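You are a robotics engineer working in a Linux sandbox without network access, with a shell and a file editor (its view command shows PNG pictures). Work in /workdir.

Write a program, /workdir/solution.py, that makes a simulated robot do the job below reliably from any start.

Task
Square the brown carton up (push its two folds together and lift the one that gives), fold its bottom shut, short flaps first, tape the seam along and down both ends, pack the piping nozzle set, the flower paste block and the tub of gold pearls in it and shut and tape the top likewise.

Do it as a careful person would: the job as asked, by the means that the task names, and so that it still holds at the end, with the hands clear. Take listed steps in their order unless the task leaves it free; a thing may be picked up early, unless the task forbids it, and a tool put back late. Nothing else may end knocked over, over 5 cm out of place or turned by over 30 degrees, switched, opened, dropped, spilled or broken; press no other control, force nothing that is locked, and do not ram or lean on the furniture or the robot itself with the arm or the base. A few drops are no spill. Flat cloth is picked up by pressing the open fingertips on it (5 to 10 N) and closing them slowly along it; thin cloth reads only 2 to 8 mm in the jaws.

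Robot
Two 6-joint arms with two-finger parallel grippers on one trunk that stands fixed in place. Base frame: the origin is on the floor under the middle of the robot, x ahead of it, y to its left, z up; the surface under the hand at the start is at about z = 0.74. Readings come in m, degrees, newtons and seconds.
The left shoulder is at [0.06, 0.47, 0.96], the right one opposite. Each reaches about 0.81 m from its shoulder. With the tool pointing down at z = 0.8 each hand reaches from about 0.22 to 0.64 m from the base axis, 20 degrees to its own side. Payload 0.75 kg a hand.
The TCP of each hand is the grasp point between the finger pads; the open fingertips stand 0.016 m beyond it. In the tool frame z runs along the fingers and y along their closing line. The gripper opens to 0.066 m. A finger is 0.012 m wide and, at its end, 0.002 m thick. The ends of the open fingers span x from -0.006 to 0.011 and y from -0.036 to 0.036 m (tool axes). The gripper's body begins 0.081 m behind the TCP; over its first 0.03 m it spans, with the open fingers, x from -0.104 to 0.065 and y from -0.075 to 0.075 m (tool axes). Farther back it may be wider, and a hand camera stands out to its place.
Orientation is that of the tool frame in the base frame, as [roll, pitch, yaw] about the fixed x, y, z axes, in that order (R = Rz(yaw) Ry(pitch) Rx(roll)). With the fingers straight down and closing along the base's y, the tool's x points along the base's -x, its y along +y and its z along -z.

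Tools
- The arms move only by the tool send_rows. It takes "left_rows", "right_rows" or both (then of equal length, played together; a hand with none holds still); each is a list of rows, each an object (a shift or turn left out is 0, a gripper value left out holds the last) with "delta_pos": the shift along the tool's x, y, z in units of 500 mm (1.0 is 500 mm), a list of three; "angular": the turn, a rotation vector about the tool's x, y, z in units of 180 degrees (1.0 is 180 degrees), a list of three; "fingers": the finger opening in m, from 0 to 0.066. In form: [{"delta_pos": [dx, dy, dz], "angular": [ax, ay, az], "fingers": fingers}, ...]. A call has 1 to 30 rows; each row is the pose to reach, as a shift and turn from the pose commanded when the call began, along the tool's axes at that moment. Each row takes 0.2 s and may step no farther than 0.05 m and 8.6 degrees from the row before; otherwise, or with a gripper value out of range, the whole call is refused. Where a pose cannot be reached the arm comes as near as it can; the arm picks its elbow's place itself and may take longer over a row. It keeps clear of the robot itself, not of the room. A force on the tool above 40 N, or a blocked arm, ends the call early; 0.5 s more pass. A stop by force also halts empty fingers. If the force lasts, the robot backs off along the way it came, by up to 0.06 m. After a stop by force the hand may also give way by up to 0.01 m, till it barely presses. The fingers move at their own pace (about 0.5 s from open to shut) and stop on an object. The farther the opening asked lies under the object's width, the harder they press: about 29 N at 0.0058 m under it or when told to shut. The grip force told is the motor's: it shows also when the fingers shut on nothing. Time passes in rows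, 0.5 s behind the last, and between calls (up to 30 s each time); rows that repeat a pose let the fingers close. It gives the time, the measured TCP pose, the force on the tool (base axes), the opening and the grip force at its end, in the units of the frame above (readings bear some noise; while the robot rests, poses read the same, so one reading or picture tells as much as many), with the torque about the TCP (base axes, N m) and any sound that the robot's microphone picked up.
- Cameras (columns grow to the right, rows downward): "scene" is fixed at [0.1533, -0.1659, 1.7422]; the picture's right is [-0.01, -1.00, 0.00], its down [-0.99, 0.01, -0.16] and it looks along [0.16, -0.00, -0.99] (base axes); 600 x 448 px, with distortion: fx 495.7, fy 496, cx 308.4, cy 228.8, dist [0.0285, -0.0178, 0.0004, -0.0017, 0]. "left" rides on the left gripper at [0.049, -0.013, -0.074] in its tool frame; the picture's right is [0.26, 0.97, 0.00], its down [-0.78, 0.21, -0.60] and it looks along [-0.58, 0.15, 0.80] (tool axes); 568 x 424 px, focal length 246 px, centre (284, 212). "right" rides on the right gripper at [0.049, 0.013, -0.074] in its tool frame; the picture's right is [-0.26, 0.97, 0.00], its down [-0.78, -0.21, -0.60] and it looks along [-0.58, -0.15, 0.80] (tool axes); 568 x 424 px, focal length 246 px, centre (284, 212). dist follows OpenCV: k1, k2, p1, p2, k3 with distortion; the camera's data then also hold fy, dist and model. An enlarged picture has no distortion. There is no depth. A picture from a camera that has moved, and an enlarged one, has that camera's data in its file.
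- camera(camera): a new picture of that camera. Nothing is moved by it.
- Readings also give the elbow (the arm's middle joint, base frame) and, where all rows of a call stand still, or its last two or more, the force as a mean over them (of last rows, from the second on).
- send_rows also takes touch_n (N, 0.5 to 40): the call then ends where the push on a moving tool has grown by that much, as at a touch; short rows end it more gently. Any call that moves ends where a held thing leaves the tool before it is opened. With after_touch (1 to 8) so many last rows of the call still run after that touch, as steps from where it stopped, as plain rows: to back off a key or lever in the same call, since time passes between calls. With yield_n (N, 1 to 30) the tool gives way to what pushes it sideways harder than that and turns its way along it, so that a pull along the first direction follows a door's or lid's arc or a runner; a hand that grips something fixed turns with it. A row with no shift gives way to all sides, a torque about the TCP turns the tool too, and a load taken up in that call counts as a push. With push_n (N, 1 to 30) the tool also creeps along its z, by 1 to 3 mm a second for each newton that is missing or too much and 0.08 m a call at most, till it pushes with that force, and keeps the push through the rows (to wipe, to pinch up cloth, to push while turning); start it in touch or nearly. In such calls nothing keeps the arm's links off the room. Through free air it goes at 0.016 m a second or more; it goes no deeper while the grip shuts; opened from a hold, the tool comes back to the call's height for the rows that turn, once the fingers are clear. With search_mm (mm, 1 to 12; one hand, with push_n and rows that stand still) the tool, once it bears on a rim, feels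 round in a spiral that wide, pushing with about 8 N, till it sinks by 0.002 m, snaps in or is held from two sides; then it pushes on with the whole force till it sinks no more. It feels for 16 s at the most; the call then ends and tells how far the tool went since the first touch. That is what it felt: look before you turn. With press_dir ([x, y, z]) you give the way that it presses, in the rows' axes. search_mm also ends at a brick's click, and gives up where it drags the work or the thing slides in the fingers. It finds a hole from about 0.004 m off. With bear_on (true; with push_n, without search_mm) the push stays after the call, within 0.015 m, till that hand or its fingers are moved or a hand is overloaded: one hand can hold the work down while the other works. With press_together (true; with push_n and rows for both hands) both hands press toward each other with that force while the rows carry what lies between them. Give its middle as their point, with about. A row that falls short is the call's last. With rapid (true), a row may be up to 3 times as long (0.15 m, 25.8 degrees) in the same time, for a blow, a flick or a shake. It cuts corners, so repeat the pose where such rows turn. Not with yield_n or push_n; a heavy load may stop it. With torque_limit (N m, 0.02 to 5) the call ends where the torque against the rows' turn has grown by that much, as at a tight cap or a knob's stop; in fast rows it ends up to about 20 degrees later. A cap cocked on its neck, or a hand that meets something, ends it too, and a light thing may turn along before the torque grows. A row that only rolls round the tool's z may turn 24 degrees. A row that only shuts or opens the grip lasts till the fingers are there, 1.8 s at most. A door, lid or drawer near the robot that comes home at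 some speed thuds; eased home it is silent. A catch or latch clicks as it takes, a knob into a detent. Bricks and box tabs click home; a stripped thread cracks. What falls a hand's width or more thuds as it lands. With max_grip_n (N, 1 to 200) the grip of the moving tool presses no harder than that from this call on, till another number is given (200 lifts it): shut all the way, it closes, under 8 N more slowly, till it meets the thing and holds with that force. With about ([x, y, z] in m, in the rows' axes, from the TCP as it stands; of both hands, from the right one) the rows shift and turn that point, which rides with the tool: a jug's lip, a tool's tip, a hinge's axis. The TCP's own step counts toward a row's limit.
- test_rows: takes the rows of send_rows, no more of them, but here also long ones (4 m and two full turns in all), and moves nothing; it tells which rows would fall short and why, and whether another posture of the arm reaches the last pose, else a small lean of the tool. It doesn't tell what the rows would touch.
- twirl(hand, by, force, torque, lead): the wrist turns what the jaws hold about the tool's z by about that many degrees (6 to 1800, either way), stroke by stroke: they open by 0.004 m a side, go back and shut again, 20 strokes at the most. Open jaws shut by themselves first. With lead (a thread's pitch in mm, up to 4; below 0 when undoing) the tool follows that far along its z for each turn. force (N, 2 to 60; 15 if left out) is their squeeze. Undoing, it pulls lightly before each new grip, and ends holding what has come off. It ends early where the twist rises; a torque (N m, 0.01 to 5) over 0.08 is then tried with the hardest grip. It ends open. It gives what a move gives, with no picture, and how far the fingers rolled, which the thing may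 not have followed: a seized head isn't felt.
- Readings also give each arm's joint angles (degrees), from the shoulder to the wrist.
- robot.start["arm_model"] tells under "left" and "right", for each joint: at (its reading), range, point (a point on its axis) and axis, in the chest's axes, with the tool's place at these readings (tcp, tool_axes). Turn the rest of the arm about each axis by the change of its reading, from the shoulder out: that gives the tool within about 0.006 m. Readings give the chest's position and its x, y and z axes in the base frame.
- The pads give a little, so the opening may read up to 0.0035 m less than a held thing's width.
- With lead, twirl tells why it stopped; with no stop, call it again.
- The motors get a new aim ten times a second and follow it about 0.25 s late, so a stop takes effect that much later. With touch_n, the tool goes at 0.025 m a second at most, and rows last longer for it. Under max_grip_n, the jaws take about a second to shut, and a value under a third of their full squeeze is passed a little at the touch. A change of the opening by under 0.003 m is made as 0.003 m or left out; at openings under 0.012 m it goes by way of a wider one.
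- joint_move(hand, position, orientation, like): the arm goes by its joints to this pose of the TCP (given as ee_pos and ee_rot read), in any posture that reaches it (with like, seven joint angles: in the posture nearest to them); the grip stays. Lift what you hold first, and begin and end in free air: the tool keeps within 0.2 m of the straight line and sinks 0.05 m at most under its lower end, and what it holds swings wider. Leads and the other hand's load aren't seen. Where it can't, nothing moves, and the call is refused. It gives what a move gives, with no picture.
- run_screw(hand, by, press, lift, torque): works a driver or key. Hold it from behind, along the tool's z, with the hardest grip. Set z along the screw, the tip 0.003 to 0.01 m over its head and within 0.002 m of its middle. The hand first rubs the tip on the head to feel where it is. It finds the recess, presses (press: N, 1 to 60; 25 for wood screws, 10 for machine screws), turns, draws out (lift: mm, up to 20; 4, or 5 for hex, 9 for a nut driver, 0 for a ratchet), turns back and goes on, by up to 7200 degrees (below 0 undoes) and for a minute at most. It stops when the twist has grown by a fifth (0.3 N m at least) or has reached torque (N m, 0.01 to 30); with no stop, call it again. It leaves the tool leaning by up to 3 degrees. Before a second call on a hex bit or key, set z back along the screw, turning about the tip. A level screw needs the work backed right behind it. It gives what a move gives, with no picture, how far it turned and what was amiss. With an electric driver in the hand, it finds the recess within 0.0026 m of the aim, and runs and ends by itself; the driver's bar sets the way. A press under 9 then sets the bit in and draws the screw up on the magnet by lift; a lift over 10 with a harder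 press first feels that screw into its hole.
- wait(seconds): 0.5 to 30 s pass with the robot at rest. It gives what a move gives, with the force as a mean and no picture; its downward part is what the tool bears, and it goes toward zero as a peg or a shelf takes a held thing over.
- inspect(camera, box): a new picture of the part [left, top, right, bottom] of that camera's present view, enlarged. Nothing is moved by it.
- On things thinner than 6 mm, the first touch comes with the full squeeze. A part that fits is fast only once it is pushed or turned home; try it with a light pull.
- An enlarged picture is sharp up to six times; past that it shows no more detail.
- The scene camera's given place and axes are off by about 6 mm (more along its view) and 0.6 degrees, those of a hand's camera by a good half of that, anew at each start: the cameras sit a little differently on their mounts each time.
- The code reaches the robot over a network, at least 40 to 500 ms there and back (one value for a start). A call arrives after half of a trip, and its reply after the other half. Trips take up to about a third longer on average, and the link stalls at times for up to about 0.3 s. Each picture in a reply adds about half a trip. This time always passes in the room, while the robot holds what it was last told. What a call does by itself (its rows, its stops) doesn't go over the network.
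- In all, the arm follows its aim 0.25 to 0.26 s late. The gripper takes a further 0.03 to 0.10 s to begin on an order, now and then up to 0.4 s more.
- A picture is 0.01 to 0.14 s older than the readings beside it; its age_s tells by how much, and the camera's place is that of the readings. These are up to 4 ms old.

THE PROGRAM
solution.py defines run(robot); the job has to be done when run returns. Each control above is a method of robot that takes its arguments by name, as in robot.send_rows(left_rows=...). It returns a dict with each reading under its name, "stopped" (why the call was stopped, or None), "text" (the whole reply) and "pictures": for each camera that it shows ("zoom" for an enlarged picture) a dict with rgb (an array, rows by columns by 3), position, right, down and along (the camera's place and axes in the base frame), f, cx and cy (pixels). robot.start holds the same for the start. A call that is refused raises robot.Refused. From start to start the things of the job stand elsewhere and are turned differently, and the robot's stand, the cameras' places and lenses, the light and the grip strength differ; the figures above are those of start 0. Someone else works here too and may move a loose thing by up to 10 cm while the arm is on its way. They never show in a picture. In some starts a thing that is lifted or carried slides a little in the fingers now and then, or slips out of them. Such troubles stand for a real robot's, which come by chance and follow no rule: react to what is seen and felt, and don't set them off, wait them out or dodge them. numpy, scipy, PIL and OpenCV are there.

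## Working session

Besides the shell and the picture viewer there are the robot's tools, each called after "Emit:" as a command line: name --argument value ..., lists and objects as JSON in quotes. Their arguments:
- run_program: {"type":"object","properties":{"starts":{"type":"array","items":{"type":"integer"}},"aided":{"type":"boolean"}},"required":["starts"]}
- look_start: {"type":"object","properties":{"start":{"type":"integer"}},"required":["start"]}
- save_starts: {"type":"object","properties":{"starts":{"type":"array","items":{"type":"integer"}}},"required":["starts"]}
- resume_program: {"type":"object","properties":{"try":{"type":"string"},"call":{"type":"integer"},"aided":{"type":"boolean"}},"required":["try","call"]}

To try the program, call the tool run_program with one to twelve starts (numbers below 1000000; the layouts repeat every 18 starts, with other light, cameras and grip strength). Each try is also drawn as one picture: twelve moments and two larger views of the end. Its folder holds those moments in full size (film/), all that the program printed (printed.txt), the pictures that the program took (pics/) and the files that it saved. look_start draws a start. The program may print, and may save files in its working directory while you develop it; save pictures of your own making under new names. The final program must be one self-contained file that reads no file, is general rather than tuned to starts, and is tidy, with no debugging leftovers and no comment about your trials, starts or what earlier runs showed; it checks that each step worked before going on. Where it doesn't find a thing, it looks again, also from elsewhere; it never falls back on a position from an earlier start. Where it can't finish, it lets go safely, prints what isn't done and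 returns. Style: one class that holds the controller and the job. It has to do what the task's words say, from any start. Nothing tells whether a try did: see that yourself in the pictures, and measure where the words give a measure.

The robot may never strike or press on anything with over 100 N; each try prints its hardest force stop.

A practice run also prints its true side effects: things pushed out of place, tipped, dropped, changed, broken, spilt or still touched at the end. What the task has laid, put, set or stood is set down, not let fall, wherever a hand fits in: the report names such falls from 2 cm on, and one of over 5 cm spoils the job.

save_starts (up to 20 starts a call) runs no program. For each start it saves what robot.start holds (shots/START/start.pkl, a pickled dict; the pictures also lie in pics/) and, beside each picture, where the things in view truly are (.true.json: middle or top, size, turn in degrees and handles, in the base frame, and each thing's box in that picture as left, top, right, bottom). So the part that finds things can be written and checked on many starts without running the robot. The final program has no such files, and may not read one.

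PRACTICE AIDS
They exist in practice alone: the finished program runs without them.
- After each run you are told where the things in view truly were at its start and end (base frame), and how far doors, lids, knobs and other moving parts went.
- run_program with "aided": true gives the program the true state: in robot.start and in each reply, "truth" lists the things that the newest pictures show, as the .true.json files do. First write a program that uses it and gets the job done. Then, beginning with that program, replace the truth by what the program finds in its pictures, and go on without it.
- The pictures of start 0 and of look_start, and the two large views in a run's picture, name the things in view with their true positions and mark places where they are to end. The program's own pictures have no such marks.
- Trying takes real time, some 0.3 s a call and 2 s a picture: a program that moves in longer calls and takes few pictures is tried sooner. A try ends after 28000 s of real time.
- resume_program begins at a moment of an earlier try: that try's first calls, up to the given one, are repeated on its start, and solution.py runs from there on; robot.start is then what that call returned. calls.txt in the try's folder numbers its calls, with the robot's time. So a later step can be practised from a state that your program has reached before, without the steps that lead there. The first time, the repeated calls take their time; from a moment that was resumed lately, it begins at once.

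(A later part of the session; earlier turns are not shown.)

```bash
cd /workdir; cat src/c_ctrl.py; cat src/j_job.py; cat src/e_items.py
```

```text
class Setback(Exception):
    """A step did not come out as it should."""


class CartonJob:
    def __init__(self, robot):
        self.robot = robot
        self.now = robot.start
        self.errors = {"scene": np.zeros(6), "left": np.zeros(12), "right": np.zeros(12)}
        self.scene = view_of(robot.start["pictures"]["scene"]) if "scene" in robot.start.get("pictures", {}) else None
        self.overhead = self.scene is None or unit(self.scene.p - vec(0.35, -0.05, 0.8))[2] > sind(60)   # else only the hands' cameras are used
        self.sent = {h: self.read_pose(h) for h in HANDS}   # the pose last commanded
        self.want = {h: Goal(*self.pose(h)) for h in HANDS}  # the state last aimed at
        self.model = {h: self.joints(h) for h in HANDS}     # its joint angles
        self.drag = {h: np.zeros(6) for h in HANDS}         # which way each joint last moved
        self.trim = {h: np.zeros(6) for h in HANDS}
        self.load = {h: (0.0, ZERO) for h in HANDS}         # weight carried and its centre (tool axes)
        self.heard = ""
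        self.way_down = None                                # stations by which what is carried can be set down again
        self.places = {}                                    # where the things lie: x, y, bearing
        self.home = None                                    # where the tape gun belongs
        self.tube = None                                    # the carton while it lies: x, y, bearing, shear
        self.box = None                                     # the carton, once it stands
        self.slack = set()                                  # hands whose push a stop has undone
        self.astray = set(HANDS)                            # hands whose commanded pose is not exactly known
        self.fold_heights = cycle((0.009, 0.0072, 0.0105))  # where a fingertip tries to push the flat carton's fold

    # ------------------------------------------------------------ controller

    def call(self, name, **arguments):
        try:
            reply = getattr(self.robot, name)(**arguments)
        except self.robot.Refused as refusal:
            return {"stopped": f"refused: {refusal}"}
        if "left_ee_pos" in reply:
            self.now = reply
            self.heard += str(reply.get("heard") or "")
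        return reply

    def read_pose(self, hand):
        return vec(*self.now[hand + "_ee_pos"]), Rotation.from_euler("xyz", self.now[hand + "_ee_rot"], degrees=True).as_matrix()

    def read_joints(self, hand):
        return np.radians(np.delete(self.now[hand + "_joint angles"], 2))

    def joints(self, hand):
        return self.read_joints(hand) + self.errors[hand][:6]

    def pose(self, hand):
        return forward(hand, self.joints(hand))[:2]

    def tip(self, hand):
        """Where the point of the hand is that its goal refers to."""
        p, R = self.pose(hand)
        return p + R @ self.want[hand].at

    def opening(self, hand):
        return self.now[hand + "_opening"]

    def command(self, hand, goal, q, drag):
        """The pose to ask for so that the soft arm comes to rest at the goal and exerts its force."""
        weight, centre = self.load[hand]
        wrench = np.r_[goal.force + weight * Z, np.cross(goal.R @ goal.at, goal.force) + np.cross(goal.R @ centre, weight * Z)]
        load, own = jacobian(hand, q).T @ wrench, own_weight(hand, q)
        torque = load + SAG * own + (FRICTION + LOAD_FRICTION * np.abs(load + own)) * drag
        return forward(hand, q + torque / STIFFNESS + self.trim[hand] - self.errors[hand][:6])[:2]

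    def plan(self, paths, step, turn, by_joints):
        """Cuts the hands' paths into rows of equal number: (leg, {hand: (goal, joints)})."""
        here = {h: (self.want[h], self.model[h]) for h in paths}
        rows = []
        for leg in range(max(map(len, paths.values()))):
            ends = {h: path[min(leg, len(path) - 1)] for h, path in paths.items()}
            ways, count = {}, 1
            for h, end in ends.items():
                start, q = here[h]
                ways[h] = (start, q, turn_between(start.R, end.R), inverse(h, end.p, end.R))
                count = max(count, np.linalg.norm(end.p - start.p) / step, np.degrees(np.linalg.norm(ways[h][2])) / turn,
                            np.linalg.norm(end.force - start.force) / 2.5,
                            np.degrees(np.abs(ways[h][3] - q).max()) / turn if by_joints else 0)
            count = int(np.ceil(count - 1e-6))
            for k in np.arange(1, count + 1) / count:
                for h, end in ends.items():
                    start, q0, rotation, q1 = ways[h]
                    if by_joints:
                        q = q0 + (q1 - q0) * k
                        p, R = forward(h, q)[:2]
                    else:
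                        p, R = start.p + (end.p - start.p) * k, start.R @ Rotation.from_rotvec(rotation * k).as_matrix()
                        q = inverse(h, p, R, here[h][1])
                    here[h] = (end._replace(p=p, R=R, force=start.force + (end.force - start.force) * k), q)
                rows.append((leg, dict(here)))
        return rows

    def play(self, rows, options):
        """Sends planned rows. Returns the leg on which the robot stopped and why, or None."""
        hands, last, queue = list(rows[0][1]), dict(self.sent), []
        for leg, row in rows:
            aims = {}
            for h, (goal, q) in row.items():
                self.drag[h] = np.clip(self.drag[h] + (q - self.model[h]) / 0.004, -1, 1)
                self.want[h], self.model[h] = goal, q
                aims[h] = self.command(h, goal, q, self.drag[h])
            turns = {h: turn_between(last[h][1], aims[h][1]) for h in hands}
            parts = int(max(max(np.linalg.norm(aims[h][0] - last[h][0]) / 0.0495,
                                np.degrees(np.linalg.norm(turns[h])) / 8.5) for h in hands)) + 1
            for k in np.arange(1, parts + 1) / parts:
                queue.append((leg, {h: (last[h][0] + (aims[h][0] - last[h][0]) * k,
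                                        last[h][1] @ Rotation.from_rotvec(turns[h] * k).as_matrix(),
                                        row[h][0].fingers) for h in hands}))
            last.update(aims)
        self.slack -= set(hands)
        for first in range(0, len(queue), 30):
            batch, arguments = queue[first:first + 30], dict(options)
            for h in hands:
                p0, R0 = self.sent[h]
                arguments[h + "_rows"] = [
                    {"delta_pos": (R0.T @ (p - p0) / 0.5).tolist(), "angular": (turn_between(R0, R) / np.pi).tolist(),
                     **({} if fingers is None else {"fingers": float(fingers)})} for p, R, fingers in (r[h] for _, r in batch)]
                self.sent[h] = batch[-1][1][h][:2]
            why = self.call("send_rows", **arguments)["stopped"]
            if why:
                leg = min(batch, key=lambda r: sum(np.linalg.norm(r[1][h][0] - self.read_pose(h)[0]) for h in hands))[0]
                self.take_stop(hands)
                return leg, why
        return None

    def take_stop(self, moving):
        """After a stop the robot holds both hands about where they are."""
        self.astray = set(HANDS)
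        for h in HANDS:
            self.sent[h] = self.read_pose(h)
            if h in moving:
                self.want[h], self.model[h] = Goal(*self.pose(h), at=self.want[h].at), self.joints(h)
            else:
                self.slack.add(h)

    def move(self, left=None, right=None, step=0.03, turn=7.5, rest=0, by_joints=False, firm=False, **options):
        """Leads one or both hands through goals; if firm, also on after a jolt. Returns why it was stopped, or None."""
        paths = {h: [g] if isinstance(g, Goal) else list(g) for h, g in zip(HANDS, (left, right)) if g is not None}
        for h in paths if by_joints else ():
            self.trim[h] = np.zeros(6)
            if h in self.astray:
                self.tie(h, *self.sent[h], self.read_joints(h))
        for _ in range(4):
            paths.update({h: [self.want[h]._replace(fingers=None)] for h in self.slack if h not in paths})
            rows = self.plan(paths, step, turn, by_joints)
            stop = self.play(rows + rows[-1:] * rest, options)
            if stop is None:
                return None
            leg, why = stop
            if not ("left the tool" in why and not any(self.load[h][0] for h in paths) or firm and "limit" in why):
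                break
            paths = {h: path[min(leg, len(path) - 1):] for h, path in paths.items()}
        return why

    def go(self, left=None, right=None, **how):
        """A move that must not be stopped."""
        why = self.move(left, right, **how)
        if why:
            raise Setback(why.split(";")[0])

    def go_through(self, stations, **how):
        """Leads the hands through stations, each a goal by hand."""
        self.go(**{h: [s[h] for s in stations] for h in stations[0]}, **how)

    def grip(self, hand, fingers, **options):
        self.move(**{hand: self.want[hand]._replace(fingers=fingers)}, rest=3, **options)
        return self.opening(hand)

    def expect(self, holds, otherwise):
        if not holds:
            raise Setback(otherwise)

    def check_grip(self, hand, least, most, what):
        self.expect(least < self.opening(hand) < most, f"{what} is not in the jaws")

    def settle(self, *hands, within=0.002):
        """Takes out what is left of the error of hands that stand in free air."""
        off = [h for h in hands if np.linalg.norm(self.pose(h)[0] - self.want[h].p) > within]
        for h in off:
            self.trim[h] = np.clip(self.trim[h] + self.model[h] - self.joints(h), -0.012, 0.012)
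            self.model[h] = self.joints(h)
        if off:
            self.move(**{h: self.want[h] for h in off}, rest=1)

    def feel(self, way, reach, **goals):
        """Leads hands to their goals and on along a way, till each meets something. Returns how far each has got."""
        trail, got = {h: [] for h in goals}, {}
        for ahead in np.arange(0, reach, 0.0035):
            seeking = [h for h in goals if h not in got]
            self.go(**{h: shifted(goals[h], ahead * way) for h in seeking}, step=0.007 if ahead else 0.015)
            for h in seeking:
                gone = (self.tip(h) - goals[h].p - goals[h].R @ goals[h].at) @ way
                trail[h].append(vec(ahead - gone, -way @ self.now[h + "_contact_force"], self.opening(h)))
                lag, push, spread = trail[h][-1] - np.min(trail[h], 0)
                if lag > (0.002 if push > 12 else 0.0042) or self.load[h][0] and spread > 0.0008:
                    got[h] = gone
            if len(got) == len(goals):
                return got
        raise Setback("the hand meets nothing where it should")

    def tie(self, hand, p, R, q):
        """Commands a pose outright; the rows that follow then count from a known one."""
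        if self.call("joint_move", hand=hand, position=p.tolist(), like=np.insert(np.degrees(q), 2, 0).tolist(),
                     orientation=Rotation.from_matrix(R).as_euler("xyz", degrees=True).tolist())["stopped"]:
            self.take_stop([hand])
        else:
            self.sent[hand] = p, R
            self.astray.discard(hand)

    def wake(self):
        """Takes both hands out of the view."""
        for h, (p, R, *_) in REST.items():
            self.tie(h, p, R, inverse(h, p, R))
            self.want[h], self.model[h] = Goal(*self.pose(h)), self.joints(h)

    def rest(self, *hands):
        self.go(**{h: REST[h] for h in hands}, by_joints=True)

    def back_off(self, *hands):
        """Sets down what is still carried, opens the hands and takes them up and away."""
        stations, self.way_down = self.way_down, None
        if stations and any(self.load[h][0] == 0 or self.opening(h) > 0.015 for h in stations[0]):
            if any(self.pose(h)[0][2] > stations[1][h].p[2] + 0.02 for h in stations[0]):
                self.move(**{h: shifted(self.want[h], max(0.0, goal.p[2] - self.want[h].p[2]) * Z - 0.04 * outward(h, self.want[h].p))
                             for h, goal in stations[0].items()}, step=0.015, firm=True)
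                self.move(**stations[0], by_joints=True, turn=5, firm=True)
            self.move(**stations[1], step=0.02)
            self.move(**stations[2], step=0.008)
        for h in hands:
            self.load[h] = (0.0, ZERO)
        self.move(**{h: Goal(*self.pose(h)) for h in hands}, step=0.008)
        self.move(**{h: Goal(*self.pose(h), OPEN) for h in hands}, rest=3)
        self.move(**{h: shifted(self.want[h], -0.04 * self.want[h].R[:, 2]) for h in hands}, step=0.02)
        self.move(**{h: shifted(self.want[h], max(0.0, 1.03 - self.want[h].p[2]) * Z) for h in hands}, step=0.025)
        self.move(**{h: REST[h] for h in hands}, by_joints=True)

    def attempt(self, step, *arguments, tries=3, hands=HANDS):
        """Does a step, and begins it anew if it goes wrong."""
        for left_over in reversed(range(tries)):
            try:
                return step(*arguments)
            except Setback as setback:
                print(f"{step.__name__}: {setback}")
                if not left_over:
                    raise
                self.back_off(*hands)

    def snap(self, camera):
        """A new picture, with the camera where the robot believes it to be."""
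        return view_of(self.call("camera", camera=camera)["pictures"][camera])

    def snap_close(self, point, radius):
        """An enlarged picture of the scene round a point."""
        height, width = self.scene.rgb.shape[:2]
        half = np.minimum(self.scene.f[0] * radius / np.linalg.norm(point - self.scene.p) * vec(4 / 3, 1), vec(width, height) / 2 - 1)
        middle = np.clip(project(self.scene, point), half, vec(width, height) - 1 - half)
        box = np.round(np.r_[middle - half, middle + half]).astype(int).tolist()
        return view_of(self.call("inspect", camera="scene", box=box)["pictures"]["zoom"])

    def look(self, camera="scene", point=None, radius=0.2):
        """A new picture, with the camera where it truly is."""
        view = self.snap(camera) if point is None else self.snap_close(point, radius)
        if camera != "scene":
            return true_view(view, camera, self.read_joints(camera), self.errors[camera])
        view = past_base(true_view(view, camera, None, self.errors[camera]))
        return blanked(view, [solid for h in HANDS for solid in arm_solids(h, self.joints(h))])

    # ------------------------------------------------------------ the job

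    def depth(self):
        """How far ahead the table is free: the x of the leaflet's foot, behind the carton's right end."""
        x, y, turn = self.places[LEAFLET]
        return x + (-0.2 - y) / tand(turn)

    def spot(self, purpose):
        """Where the carton is to stand, so that the hands and the gun have room between the base and the leaflet."""
        upright = self.box is not None and self.box.centre[2] == ON_BOTTOM
        cramped, roomy = SPOTS[purpose, upright]
        x, y, turn = cramped + np.subtract(roomy, cramped) * np.clip((self.depth() - 0.483) / 0.11, 0, 1)
        return Carton(vec(max(x, self.depth() - 0.343), y, ON_BOTTOM if upright else ON_FLAPS), heading(turn))

    def prepare(self):
        """Finds everything, and clears the middle of the table."""
        self.wake()
        self.tube = np.r_[self.attempt(self.calibrate), 2]
        for name in (LEAFLET, GUN, *ITEMS):
            self.attempt(self.seek, name, tries=2)
        self.rest(*HANDS)
        x = max(0.335, self.depth() - 0.315)
        self.parking = [vec(x + dx, y) for dx, y in ((0.18, 0.345), (0.09, 0.345), (0.17, 0.25), (0.0, 0.345), (0.08, 0.25), (0.26, 0.3))]
        for name in (PASTE, NOZZLES, TUB):
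            self.attempt(self.park, name, tries=4, hands=["left"])
        self.rest("left")
        self.attempt(self.ready_gun, hands=["right"])

    def seal_bottom(self):
        self.attempt(self.start_fold)
        self.seal()

    def fill(self):
        self.attempt(self.carry_open, self.spot("packing"), BENDS, (-15, -30, -38, -38, -30))
        self.view_carton(*HANDS)
        for name, side in ((NOZZLES, 1), (PASTE, -1), (TUB, 0)):
            self.attempt(self.pack, name, side, tries=4, hands=["left"])

    def seal_top(self):
        self.attempt(self.carry_open, self.spot("folding"), HOLDS, (-15, 0, 8, 0))
        self.seal()

    def steps(self):
        return [("clear the table", self.prepare),
                ("square the carton up", lambda: self.attempt(self.square_up, tries=5)),
                ("shut and tape its bottom", self.seal_bottom),
                ("turn it over", lambda: self.attempt(self.turn_over)),
                ("pack the three things", self.fill),
                ("shut and tape its top", self.seal_top),
                ("put the tape gun back", lambda: self.attempt(self.return_gun, hands=["right"]))]

    def run(self):
        steps = self.steps()
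        for done, (_, step) in enumerate(steps):
            try:
                step()
            except Setback as setback:
                print(f"Giving up, as {setback}. Not done: {'; '.join(what for what, _ in steps[done:])}.")
                break
        self.back_off(*HANDS)

    # ------------------------------------------------------------ the three things

    def check_item(self, name):
        self.check_grip("left", ITEMS[name][1] - 0.007, ITEMS[name][1] + 0.005, f"the {name}")

    def pick(self, name, grasp):
        """Takes a thing up, a little way; grasp(place) is the hand's goal on it. Returns that goal."""
        def above(place):
            hold = grasp(place)
            return shifted(hold, 0.03 * Z - 0.05 * hold.R[:, 2])

        hold = grasp(self.hover("left", name, above))
        self.go(left=[shifted(hold, 0.03 * Z), hold], step=0.012)
        self.grip("left", 0.0)
        self.check_item(name)
        self.load["left"], hold = (ITEMS[name][3], ZERO), hold._replace(fingers=None)
        self.way_down = [{"left": shifted(hold, up * Z)} for up in (0.2, 0.02, 0)]
        self.go(left=shifted(hold, 0.02 * Z), step=0.007, rest=2)
        self.check_item(name)
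        return hold

    def release(self, name):
        self.check_item(name)
        self.load["left"], self.way_down = (0.0, ZERO), None
        self.grip("left", OPEN)

    def park(self, name):
        """Sets a thing aside on a free place, its length along y."""
        def grasp_at(point, along, lean, tilt=0):
            return Goal(point, axes(-Z, along) @ spin(Y, lean) @ spin(X, tilt), OPEN)

        def grasps(place):
            ways = [heading(place[2] + a) for a in range(0, 360, 30 if name == TUB else 180)]
            options = []
            for along, lean, tilt, raised in product(ways, (0, 12, -12, 25, -25, 35, -35, 43, -43), (0, 7, -7, 12, -12), (0, 0.005)):
                hold = grasp_at(vec(*place[:2], height + raised), along, lean, tilt)
                if workable("left", hold, 0.008):
                    for way in (Y, -Y):
                        down = grasp_at(vec(*free, height + raised), way, lean)._replace(fingers=None)
                        roll = inverse("left", *hold[:2])[5], inverse("left", *down[:2])[5]
                        if workable("left", down):
                            options.append((abs(lean) / 12 + abs(tilt) / 4 + raised / 0.004 + abs(roll[0] - roll[1]) / 2 + abs(roll[0]) / 4, hold, down))
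            if not options:
                self.seek(name, closely=True)
                raise Setback(f"the {name} is out of reach")
            return min(options, key=lambda o: o[0])[1:]

        height, others = TABLE + ITEMS[name][2] - 0.002, [self.places[other][:2] for other in ITEMS if other != name]
        free = max(self.parking, key=lambda spot: min(0.085, *(np.linalg.norm(spot - other) for other in others)))
        hold = self.pick(name, lambda place: grasps(place)[0])
        down = grasps(self.places[name])[1]
        self.go(left=shifted(hold, 0.08 * Z), step=0.02)
        self.go(left=shifted(down, 0.08 * Z), by_joints=True, step=0.025)
        self.go(left=shifted(down, 0.02 * Z), step=0.02)
        self.go(left=shifted(down, -0.002 * Z), step=0.008)
        self.release(name)
        self.places[name] = np.r_[free, 90]
        self.go(left=shifted(down, 0.1 * Z))

    def pack(self, name, side):
        """Sets a thing down in the carton: in the middle (side 0), or towards one end, tilted to keep the gripper off that wall."""
        _, width, height, _ = ITEMS[name]
        grasp = Goal(vec(-0.012 * abs(side), 0, height - 0.002), axes(-Z, X) @ spin(Y, -22))

        def hand(foot, R, fingers=None):
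            return Goal(foot + R @ grasp.p, R @ grasp.R, fingers)

        def on_table(place):
            return hand(vec(*place[:2], TABLE), spin(Z, 90 if name == TUB else place[2] % 180), OPEN)

        def handy(place):
            return workable("left", on_table(place)) and (name == TUB or abs(place[2] % 180 - 90) < 40)

        def checked(place):
            self.expect(handy(place), f"the {name} lies awkwardly")
            return on_table(place)

        def inside(up, share):
            R, edge = spin(box.v, 24 * side * share) @ axes(Z, box.v), side * width / 2
            pivot = box.at(0.062 * side * share - edge, -0.018 if side else -0.03, up - LONG_HINGE + CARD)
            return hand(pivot + R @ (edge * Y), R)

        if not handy(self.places[name]):
            self.park(name)
        box = self.view_carton("left")
        hold = self.pick(name, checked)
        self.go(left=shifted(hold, 0.2 * Z), step=0.02)
        self.confirm_carton()
        self.check_item(name)
        way_in = [shifted(inside(0.2, 0), 0.01 * box.v), inside(0.12, 0), inside(0.07, 0.1), inside(0.035, 0.65), inside(0.012, 1)]
        self.go(left=way_in[0], step=0.025, rest=1)
        self.settle("left")
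        self.go(left=way_in[1:], step=0.012, turn=4, rest=1)
        self.go(left=inside(-0.001, 1), step=0.005)
        self.release(name)
        self.go(left=way_in[::-1], step=0.018)
```

```bash
cd /workdir; cat src/b_x_match.py; cat src/a_geom.py
```

```text
# ---------------------------------------------------------------- the look of the things

# In a thing's own axes: its edges (points, each with the direction across it), and its patches
# (paint, weight, and points, each with the direction from which it counts); the first patch has to be there.
Pattern = namedtuple("Pattern", "edges patches")


def line(a, b, count=8):
    """Points along a level edge, each with the direction to its right."""
    points = np.linspace(a, b, 2 * count + 1)[1::2]
    return np.stack([points, np.tile(unit(np.cross(np.subtract(b, a), Z)), (count, 1))], 1)


def ring(centre, radius, count=24):
    across = np.array([heading(a) for a in np.linspace(0, 360, count, endpoint=False)])
    return np.stack([centre + radius * across, across], 1)


def on_top(points):
    return np.stack([points, np.tile(Z, (len(points), 1))], 1)


def spots(xs, ys, z):
    return on_top(np.array(list(product(xs, ys, [z]))))


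def behind(rim, gap):
    """Points outside a top's rim; they count where the thing's own side does not show."""
    return np.stack([rim[:, 0] + gap * rim[:, 1], -rim[:, 1]], 1)


def packet_pattern(name, paint):
    """A packet with a white label under a coloured band."""
    x, y, z = vec(*ITEMS[name][:3]) * (0.5, 0.5, 1)
    corners, along = [(-x, -y, z), (x, -y, z), (x, y, z), (-x, y, z)], np.linspace(-0.036, 0.036, 7)
    rim = np.vstack([line(corners[k - 1], corners[k]) for k in range(4)])
    return Pattern(np.vstack([rim, line((-x, 0.0133, z), (x, 0.0133, z))]), [
        (paint, 1.0, spots(along, (0.017, 0.022), z)), (paint, -1.0, spots(along, (-0.017, -0.005, 0.008), z)),
        (paint, -2.0, behind(rim[::2], 0.005)), ("print", 0.8, spots(along[2:5] * 1.3, (-0.005, 0.006), z)),
        ("white", 0.3, spots(along[[0, 1, 5, 6]], (-0.02, 0.008), z))])


def leaflet_pattern():
    """Brown drawings on a white board that leans back; from the middle of its foot."""
    sides = [line((k, 0, 0), (k, 0.305, 0), 12) for k in (-0.21, 0.21)] + [line((-0.21, k, 0), (0.21, k, 0), 16) for k in (0.004, 0.305)]
    drawings = np.vstack([spots((x - 0.03, x, x + 0.03), (y - 0.01, y + 0.01), 0) for x, y in (
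        (-0.145, 0.192), (-0.05, 0.192), (0.155, 0.235), (-0.05, 0.085), (0.052, 0.07), (0.155, 0.055), (0.155, 0.08))])
    margins, lean = spots(np.linspace(-0.09, 0.19, 10), (0.018, 0.125), 0), spin(X, 90 - LEAFLET_LEAN).T
    return Pattern(np.vstack(sides) @ lean, [("brown", 1.0, drawings @ lean), ("brown", -1.0, margins @ lean), ("white", 0.3, margins @ lean)])


def gun_pattern():
    """From the foot of the roll's axis: the orange roll round its red hub, the roller and the red handle."""
    top, (x, y, z) = 0.055 * Z, HANDLE_TOP + (GUN_LEVEL - TABLE) * Z
    sides = [line((x - 0.06, y + k, z), (x + 0.06, y + k, z), 16) for k in (-0.011, 0.011)]
    roll, handle = on_top(ring(top, 0.046, 16)[:, 0]), np.linspace(x - 0.058, x + 0.058, 10)
    return Pattern(np.vstack([ring(top, 0.054), ring(top, 0.0375), ring(ROLLER + top, 0.012, 12)] + sides), [
        ("red", 0.4, on_top(ring(top, 0.026, 12)[:, 0])), ("gold", 0.3, roll), ("red", -0.3, roll), ("red", 0.6, spots(handle, (y,), z)),
        ("red", -0.6, behind(np.vstack([sides[0], line((x + 0.06, y + 0.011, z), (x - 0.06, y + 0.011, z), 16)])[::2], 0.005))])


LID = ring(0.064 * Z, 0.0235)
PATTERNS = {NOZZLES: packet_pattern(NOZZLES, "blue"), PASTE: packet_pattern(PASTE, "pink"), GUN: gun_pattern(), LEAFLET: leaflet_pattern(),
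            TUB: Pattern(LID, [("gold", 0.7, on_top(ring(0.064 * Z, 0.015, 12)[:, 0])), ("gold", -1.5, behind(LID, 0.005)),
                               ("gold", 1.5, ring(0.056 * Z, 0.0235))])}
SURE = {NOZZLES: 1.5, PASTE: 1.5, TUB: 1.3, GUN: 1.4, LEAFLET: 1.25}   # the likeness from which a thing counts as found

# Where to seek a thing: the hand on its side, bounds of x and y, its bearings, and sights for that hand's camera.
WHERE = {name: ("left", (0.17, -0.12), (0.74, 0.5), range(0, 360, 15),
                [(vec(x, y, TABLE), 0, 25, 160, 0.3) for x, y in ((0.45, 0.3), (0.5, 0.12), (0.32, 0.1), (0.3, 0.32), (0.6, 0.28))])
         for name in ITEMS}
WHERE[GUN] = ("right", (0.25, -0.72), (0.68, -0.2), range(-50, 71, 10),
              [(vec(x, y, TABLE), 0, 25, 160, 0.36) for x, y in ((0.42, -0.48), (0.42, -0.34), (0.45, -0.6))])
WHERE[LEAFLET] = ("right", (0.42, -0.42), (0.82, 0.1), range(-110, -69, 5),
                  [(vec(0.64, y, TABLE + 0.11), 0, 60, 160, 0.42) for y in (-0.15, -0.28, -0.02)])


def paints(view, distance):
    """For each paint, how surely each pixel shows it; and the channels in which edges are sought."""
    def ramp(value, low, high):
        return np.clip((value - low) / (high - low), 0, 1)

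    light, warm, green = colours(view)
    lit, stroke = ramp(light, 0.1, 0.3), max(1.0, 0.002 * view.f[0] / distance)
    thin = cv2.morphologyEx(np.log(light), cv2.MORPH_BLACKHAT, np.ones((2 * int(1.5 * stroke + 0.5) + 1,) * 2, np.uint8))
    maps = {"blue": ramp(-warm, 0.1, 0.35) * lit,
            "pink": ramp(-green, 0.06, 0.2) * ramp(warm, -0.15, -0.05) * ramp(-warm, -0.55, -0.35) * lit,
            "gold": ramp(warm, 0.05, 0.45) * ramp(green - 0.1 * warm, -0.05, 0.08) * lit,
            "orange": ramp(warm, 0.45, 0.9) * ramp(green, -0.1, 0.05) * lit,
            "red": ramp(warm, 0.15, 0.4) * ramp(-green, 0.1, 0.3),
            "print": ramp(cv2.GaussianBlur(np.minimum(thin, 0.3), (0, 0), stroke), 0.02, 0.07) * ramp(-np.hypot(warm, green), -0.25, -0.1) * lit,
            "brown": ramp(warm, 0.05, 0.17),
            "dark": ramp(-light, -0.6, -0.3),
            "white": ramp(light, 0.6, 1.0) * ramp(-np.hypot(warm, green), -0.25, -0.1),
            "edge": np.dstack([np.log(light + 0.15), warm * lit, 0.7 * green * lit])}
    hidden = cv2.dilate((~view.rgb.any(2)).astype(np.uint8), np.ones((5, 5), np.uint8)) > 0
    for image in maps.values():
        image[hidden] = np.nan
    return {name: image.astype(np.float32) for name, image in maps.items()}


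def likeness(view, maps, pattern, places, turns, width=None):
    """How well the pattern agrees with the picture at each of these poses; with edges of this width, if any."""
    def values(image, points):
        pixels = project(view, places[:, None] + points @ turns.transpose(0, 2, 1))
        return np.concatenate([sample(image, pixels[k:k + 30000]) for k in range(0, len(pixels), 30000)])

    parts, camera = [], np.einsum("kij,ki->kj", turns, view.p - places)
    for paint, weight, patch in pattern.patches:
        counts = camera @ patch[:, 1].T > (patch[:, 0] * patch[:, 1]).sum(1)
        parts.append((counts * np.nan_to_num(weight * values(maps[paint], patch[:, 0]), nan=min(0, 0.2 * weight))).mean(1))
    if width:
        points, across = pattern.edges[:, 0], pattern.edges[:, 1] * width
        step = np.linalg.norm(values(maps["edge"], points + across) - values(maps["edge"], points - across), axis=2)
        parts.append(1.5 * np.nan_to_num(step / (step + 0.2), nan=0.3).mean(1))
    return sum(parts) * np.minimum(1, 0.55 + parts[0] / pattern.patches[0][1])


def climb(score, x, spread, rounds=12):
    """Seeks the best parameters near x; score(parameters, coarseness) rates many at once."""
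    dice, cloud = np.random.default_rng(0), np.diag(np.square(spread))
    for coarseness in np.geomspace(1, 0.25, rounds):
        tried = dice.multivariate_normal(x, cloud, 60 * len(x))
        best = tried[np.argsort(-score(tried, coarseness))[:10 * len(x)]]
        x, cloud = best.mean(0), 0.3 * cloud + 0.7 * (best - x).T @ (best - x) / len(best)
    return x, score(x[None], 0.25)[0]


def find_pattern(view, name, low, high, leaflet=None):
    """Where a thing lies between these bounds of x and y, but not behind the leaflet: (x, y, bearing), and how like it that looks."""
    maps, pattern = paints(view, view.p[2] - TABLE), PATTERNS[name]
    grain = 0.012 if name == LEAFLET else 0.006

    def score(x, coarseness=None):
        turns = Rotation.from_rotvec(np.radians(x[:, 2:]) * Z).as_matrix()
        return likeness(view, maps, pattern, np.c_[x[:, :2], np.full(len(x), TABLE)], turns, coarseness and 0.7 * grain * coarseness)

    grid = np.array(list(product(np.arange(low[0], high[0], grain), np.arange(low[1], high[1], grain), [0] if name == TUB else WHERE[name][3])))
    rough, found = score(grid), []
    if leaflet is not None:
        along, behind_it = ((grid[:, :2] - leaflet[:2]) @ spin(Z, leaflet[2])[:2, :2]).T
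        rough[(np.abs(along) < 0.2) & (behind_it > -0.01)] = -9
    for _ in range(4):
        x = grid[rough.argmax()]
        found.append(climb(score, x, vec(0.7 * grain, 0.7 * grain, 5)))
        rough[(np.abs(grid - x) < (2.5 * grain, 2.5 * grain, 25)).all(1)] = -9
    return max(found, key=lambda f: f[1])


def held_pattern():
    """What the hand's camera sees of the gun in the jaws: the near side of the roll, and the handle."""
    top, (x, y, z) = 0.026 * Z, HANDLE_TOP
    rim, hub, foot = (ring(*r, 72) for r in ((top, 0.054), (top, 0.0375), (top - 0.05 * Z, 0.054)))
    left, right = line((x + 0.06, y + 0.0102, z - 0.001), (x, y + 0.0102, z - 0.001), 16), line((x, y - 0.011, z - 0.004), (x + 0.06, y - 0.011, z - 0.004), 16)
    end = line((x + 0.0645, y - 0.007, z - 0.0015), (x + 0.0645, y + 0.007, z - 0.0015), 6)
    face, core = on_top(ring(top, 0.046, 72)[31:48, 0]), on_top(ring(top, 0.033, 72)[34:45, 0])
    return Pattern(np.vstack([rim[30:48], hub[32:46], foot[30:40], left, right, end]), [
        ("red", 0.5, spots(np.linspace(x, x + 0.061, 10), (y - 0.007, y + 0.007), z)), ("red", 0.3, core), ("red", -0.3, face), ("gold", 0.3, face),
        ("red", 0.3, spots((x + 0.062,), (y - 0.005, y, y + 0.005), z)), ("red", -0.4, spots((x + 0.069, x + 0.073), (y - 0.005, y, y + 0.005), z))])


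def strip(points, zs, way):
    return np.array([(point + z * Z, way) for point in points for z in zs])


def roll_pattern(sight):
    """The gun's roll, seen about edge-on from this direction."""
    def arc(radius, half):
        return [radius * heading(bearing(sight) + a) for a in np.linspace(-half, half, 13)]

    across, face = (-0.018, -0.006, 0.007, 0.02), sight[2] > 0.12
    ends = [strip([0.054 * heading(bearing(sight) + a)], across, heading(bearing(sight) + a)) for a in (-90, 90)]
    hub = [ring(0.026 * Z, 0.0375, 14)] if face else []
    return Pattern(np.vstack([strip(arc(0.054, 70), (-0.024, 0.026), Z), *ends, *hub]), [
        ("orange", 1.0, strip(arc(0.054, 70), across, sight)), ("orange", -0.5, strip(arc(0.054, 50), (-0.03,), sight)),
        ("red", 0.5, on_top(ring(0.026 * Z, 0.028, 12)[:, 0])) if face else ("orange", -0.5, strip(arc(0.054, 50), (0.036,), sight))])


def upright_pattern():
    """The gun nose down, seen edge-on from its front: handle, roll, the run of tape, roller and side plate."""
    front, roll = heading(235), [0.054 * heading(a) for a in range(240, 316, 10)]
    run, roller = np.linspace((0.075, -0.035, 0), ROLLER, 6), [ROLLER + 0.012 * heading(a) for a in (265, 285)]
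    handle, across = np.linspace((-0.18, -0.0385, 0), (-0.125, -0.0385, 0), 6), (-0.016, -0.005, 0.007, 0.018)
    ends = [strip([centre + radius * heading(325)], across, heading(325)) for centre, radius in ((ZERO, 0.054), (ROLLER, 0.012))]
    return Pattern(np.vstack([strip([*roll, *run, *roller], (-0.024, 0.026), Z), strip(run, (-0.03,), Z), strip(handle, (-0.016, 0.018), Z), *ends]), [
        ("gold", 0.6, strip(roll[2:], across, front)), ("gold", 0.3, strip(roller, across, front)), ("gold", -0.3, strip(roll[2:], (0.032,), front)),
        ("red", 0.5, strip(handle, (-0.011, 0.013), front)), ("red", -0.4, strip(handle, (-0.021, 0.024), front)),
        ("dark", 0.4, strip(run, (-0.027,), front)), ("dark", -0.3, strip(run[1:], (-0.019, 0.02), front))])


def fit_held(view, pattern, place, R, spread):
    """The pose of the gun in the jaws and how like it that looks; spread: how far it may be turned and shifted."""
    maps = paints(view, np.linalg.norm(place - view.p))

    def poses(x):
        turns = R @ Rotation.from_rotvec(x[:, :3]).as_matrix()
        return place + (GUN_GRIP + x[:, 3:]) @ R.T - turns @ GUN_GRIP, turns

    def score(x, coarseness):
        return likeness(view, maps, pattern, *poses(x), 0.004 * coarseness ** 1.3) - 0.01 * np.square(x / spread).sum(1)

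    seeds = np.random.default_rng(0).normal(0, 1.2 * spread, (3000, 6))
    x, quality = max((climb(score, seed, 0.5 * spread, 16) for seed in seeds[np.argsort(-score(seeds, 1))[:4]]), key=lambda found: found[1])
    return *(a[0] for a in poses(x[None])), quality
"""Square up a flat carton, tape its bottom, pack three things into it and tape its top."""
from collections import namedtuple
from itertools import cycle, product

import cv2
import numpy as np
from scipy.optimize import least_squares
from scipy.spatial.transform import Rotation

X, Y, Z = np.eye(3)
ZERO = np.zeros(3)
HANDS = ("left", "right")
SIDE = {"left": 1, "right": -1}
TABLE = 0.74
TABLE_MIDDLE = np.array([0.39, -0.15])


# ---------------------------------------------------------------- geometry

def vec(*values):
    return np.array(values, float)


def unit(a):
    return np.asarray(a, float) / np.linalg.norm(a)


def level(a):
    """The horizontal part of a vector."""
    return a * vec(1, 1, 0)


def sind(degrees):
    return np.sin(np.radians(degrees))


def cosd(degrees):
    return np.cos(np.radians(degrees))


def tand(degrees):
    return np.tan(np.radians(degrees))


def heading(degrees):
    return vec(cosd(degrees), sind(degrees), 0)


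def bearing(a):
    return np.degrees(np.arctan2(a[1], a[0]))


def wrap(degrees, period=360):
    return (degrees + period / 2) % period - period / 2


def spin(axis, degrees):
    return Rotation.from_rotvec(np.radians(degrees) * unit(axis)).as_matrix()


def turn_between(a, b):
    """Rotation vector, in the axes of a, that turns orientation a into b."""
    return Rotation.from_matrix(a.T @ b).as_rotvec()


def axes(z, x):
    """The orientation with this z axis and its x axis as near to x as can be."""
    z = unit(z)
    x = unit(x - z * (x @ z))
    return np.column_stack([x, np.cross(z, x), z])


# ---------------------------------------------------------------- the arms

UPPER_ARM, ELBOW_OFFSET, FOREARM, HAND = 0.30594, np.radians(11.31), 0.3, 0.1997
STIFFNESS = vec(70, 265, 227, 40, 37, 8)                # N m / rad
FRICTION = vec(0.13, 1.27, 1.23, 0.07, 0.14, 0.03)      # N m
LOAD_FRICTION = vec(0.05, 0.24, 0.11, 0.1, 0, 0)        # and this share of a joint's load
SAG = vec(0, 0.47, 0.2, 0.3, 0.18, 0)                   # the share of the arm's weight that bends a joint
TIP = vec(0.0025, 0, 0.016)                             # the fingertips, in tool axes
OPEN = 0.066

# A wanted state of a hand: TCP, orientation, opening, the force it exerts and where (tool axes).
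Goal = namedtuple("Goal", "p R fingers force at", defaults=(None, ZERO, TIP))


def tip_goal(point, R, fingers=None, force=ZERO, at=TIP):
    """The goal that puts a point of the hand, the middle of the fingertips unless told, at this place."""
    return Goal(point - R @ at, R, fingers, force, at)


def leaning(towards, degrees, x):
    """Fingers down, the wrist leaning this way; the tool's x axis (the camera's side) as near to x as can be."""
    return axes(-Z * cosd(degrees) - unit(towards) * sind(degrees), x)


def shifted(goal, by):
    return goal._replace(p=goal.p + by)


def about_y(a):
    return np.array([[np.cos(a), 0, np.sin(a)], [0, 1, 0], [-np.sin(a), 0, np.cos(a)]])


def about_z(a):
    return np.array([[np.cos(a), -np.sin(a), 0], [np.sin(a), np.cos(a), 0], [0, 0, 1]])


def shoulder(hand):
    return vec(0.06, 0.47 * SIDE[hand], 0.96)


def forward(hand, q):
    """TCP, orientation, and a point on and the axis of each joint."""
    m, base = -SIDE[hand], shoulder(hand)
    waist = about_z(m * q[0])
    elbow = base + waist @ about_y(q[1] + ELBOW_OFFSET)[:, 2] * UPPER_ARM
    fore = waist @ about_y(q[1] + q[2])
    wrist = elbow + fore[:, 2] * FOREARM
    rolled = fore @ about_z(m * q[3])
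    bent = rolled @ about_y(q[4])
    R = bent @ about_z(m * q[5])
    points = np.array([base, base, elbow, wrist, wrist, wrist])
    joint_axes = np.array([m * Z, waist[:, 1], waist[:, 1], m * fore[:, 2], rolled[:, 1], m * bent[:, 2]])
    return wrist + R[:, 2] * HAND, R, points, joint_axes


def jacobian(hand, q):
    p, _, points, joint_axes = forward(hand, q)
    return np.vstack([np.cross(joint_axes, p - points).T, joint_axes.T])


def own_weight(hand, q):
    """The torque with which each joint holds the arm up."""
    _, R, points, joint_axes = forward(hand, q)
    masses = ((9, points[2], 2), (10, points[3], 3), (10, points[3] + 0.1 * R[:, 2], 6))
    return sum((np.cross(place - points, weight * Z) * joint_axes).sum(1) * (np.arange(6) < joints) for weight, place, joints in masses)


def stretch(hand, p, R):
    """Distance from shoulder to wrist at this pose."""
    return np.linalg.norm(p - R[:, 2] * HAND - shoulder(hand))


def inverse(hand, p, R, near=None):
    """Joint angles for a pose: those nearest to `near`, else those with the wrist bent down."""
    m, w = -SIDE[hand], p - R[:, 2] * HAND - shoulder(hand)
    d = min(np.linalg.norm(w), UPPER_ARM + FOREARM - 0.002)
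    waist, slope = m * np.arctan2(w[1], w[0]), np.arctan2(np.hypot(w[0], w[1]), w[2])
    upper = slope - np.arccos((UPPER_ARM ** 2 + d * d - FOREARM ** 2) / (2 * UPPER_ARM * d)) - ELBOW_OFFSET
    fore = slope + np.arccos((FOREARM ** 2 + d * d - UPPER_ARM ** 2) / (2 * FOREARM * d))
    M = (about_z(m * waist) @ about_y(fore)).T @ R
    both = [vec(waist, upper, fore - upper, m * np.arctan2(s * M[1, 2], s * M[0, 2]),
                s * np.arccos(np.clip(M[2, 2], -1, 1)), m * np.arctan2(s * M[2, 1], -s * M[2, 0])) for s in (1, -1)]
    if near is None:
        return both[0]
    for q in both:
        q[[3, 5]] += 2 * np.pi * np.round((near - q)[[3, 5]] / (2 * np.pi))
    return min(both, key=lambda q: np.abs(q - near).sum())



# Points on the gripper's rail, housing, camera and open fingers, in tool axes.
BODY = np.array([(x, y, -0.079) for x in (-0.025, 0.025) for y in np.linspace(-0.075, 0.075, 7)]
                + [(x, m * y, z) for m in (-1, 1) for x, y, z in (
                    (-0.065, 0.022, -0.09), (-0.104, 0.022, -0.09), (-0.121, 0.022, -0.12), (0.065, 0.026, -0.062),
                    (-0.03, 0.06, -0.045), (0.02, 0.06, -0.045), (0, 0.047, -0.02), (0, 0.036, 0.016))])
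BASE_EDGE = vec(0.174, 0.86)                            # x and z of the upper front edge of the robot's base


def base_gap(goal):
    """How far the gripper is from the robot's base."""
    return np.linalg.norm(np.maximum((goal.p + BODY @ goal.R.T)[:, ::2] - BASE_EDGE, 0), axis=1).min()


def workable(hand, goal, gap=0.015, reach=0.55):
    """Whether the arm gets to this pose in a good posture and clear of the base."""
    q = np.degrees(inverse(hand, goal.p, goal.R))
    return stretch(hand, goal.p, goal.R) < reach and base_gap(goal) > gap and 14 < q[4] < 120 and max(abs(q[[3, 5]])) < 163


def outward(hand, point):
    """The horizontal direction from the shoulder to a point."""
    return unit(level(point - shoulder(hand)))


def looking_at(hand, point, azimuth, tilt, roll, distance=0.27):
    """A pose from which the hand's camera sees the point; the angles are taken from the arm's own direction."""
    m = SIDE[hand]
    way = spin(Z, m * azimuth) @ outward(hand, point)
    R = leaning(-way, tilt, -way) @ spin(Z, m * roll)
    p = point - R @ (distance * vec(-0.58, 0.15 * m, 0.8) + vec(0.049, -0.013 * m, -0.074))
    p[2] = max(p[2], point[2] + 0.175)
    while stretch(hand, p, R) > 0.53:
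        p = p - 0.01 * outward(hand, p - R[:, 2] * HAND)
    while base_gap(Goal(p, R)) < 0.045:
        p = p + 0.005 * (X + Z)
    return Goal(p, R)


def overlooking(hand, point):
    """A pose from which the hand's camera has the carton in the half of its picture that the fingers leave free."""
    way = outward(hand, point)
    p, R = level(point) + 1.18 * Z - np.interp(point[2], (TABLE, 0.8, 0.87), (0.21, 0.115, 0.075)) * way, leaning(-way, 10, -way)
    while stretch(hand, p, R) > 0.54:
        p = p - 0.01 * way
    return Goal(p, R, OPEN)


REST = {"left": Goal(vec(0.27, 0.50, 1.08), axes(-Z, -X)), "right": Goal(vec(0.22, -0.62, 1.12), axes(-Z, vec(-1, 0.8, 0)))}
```

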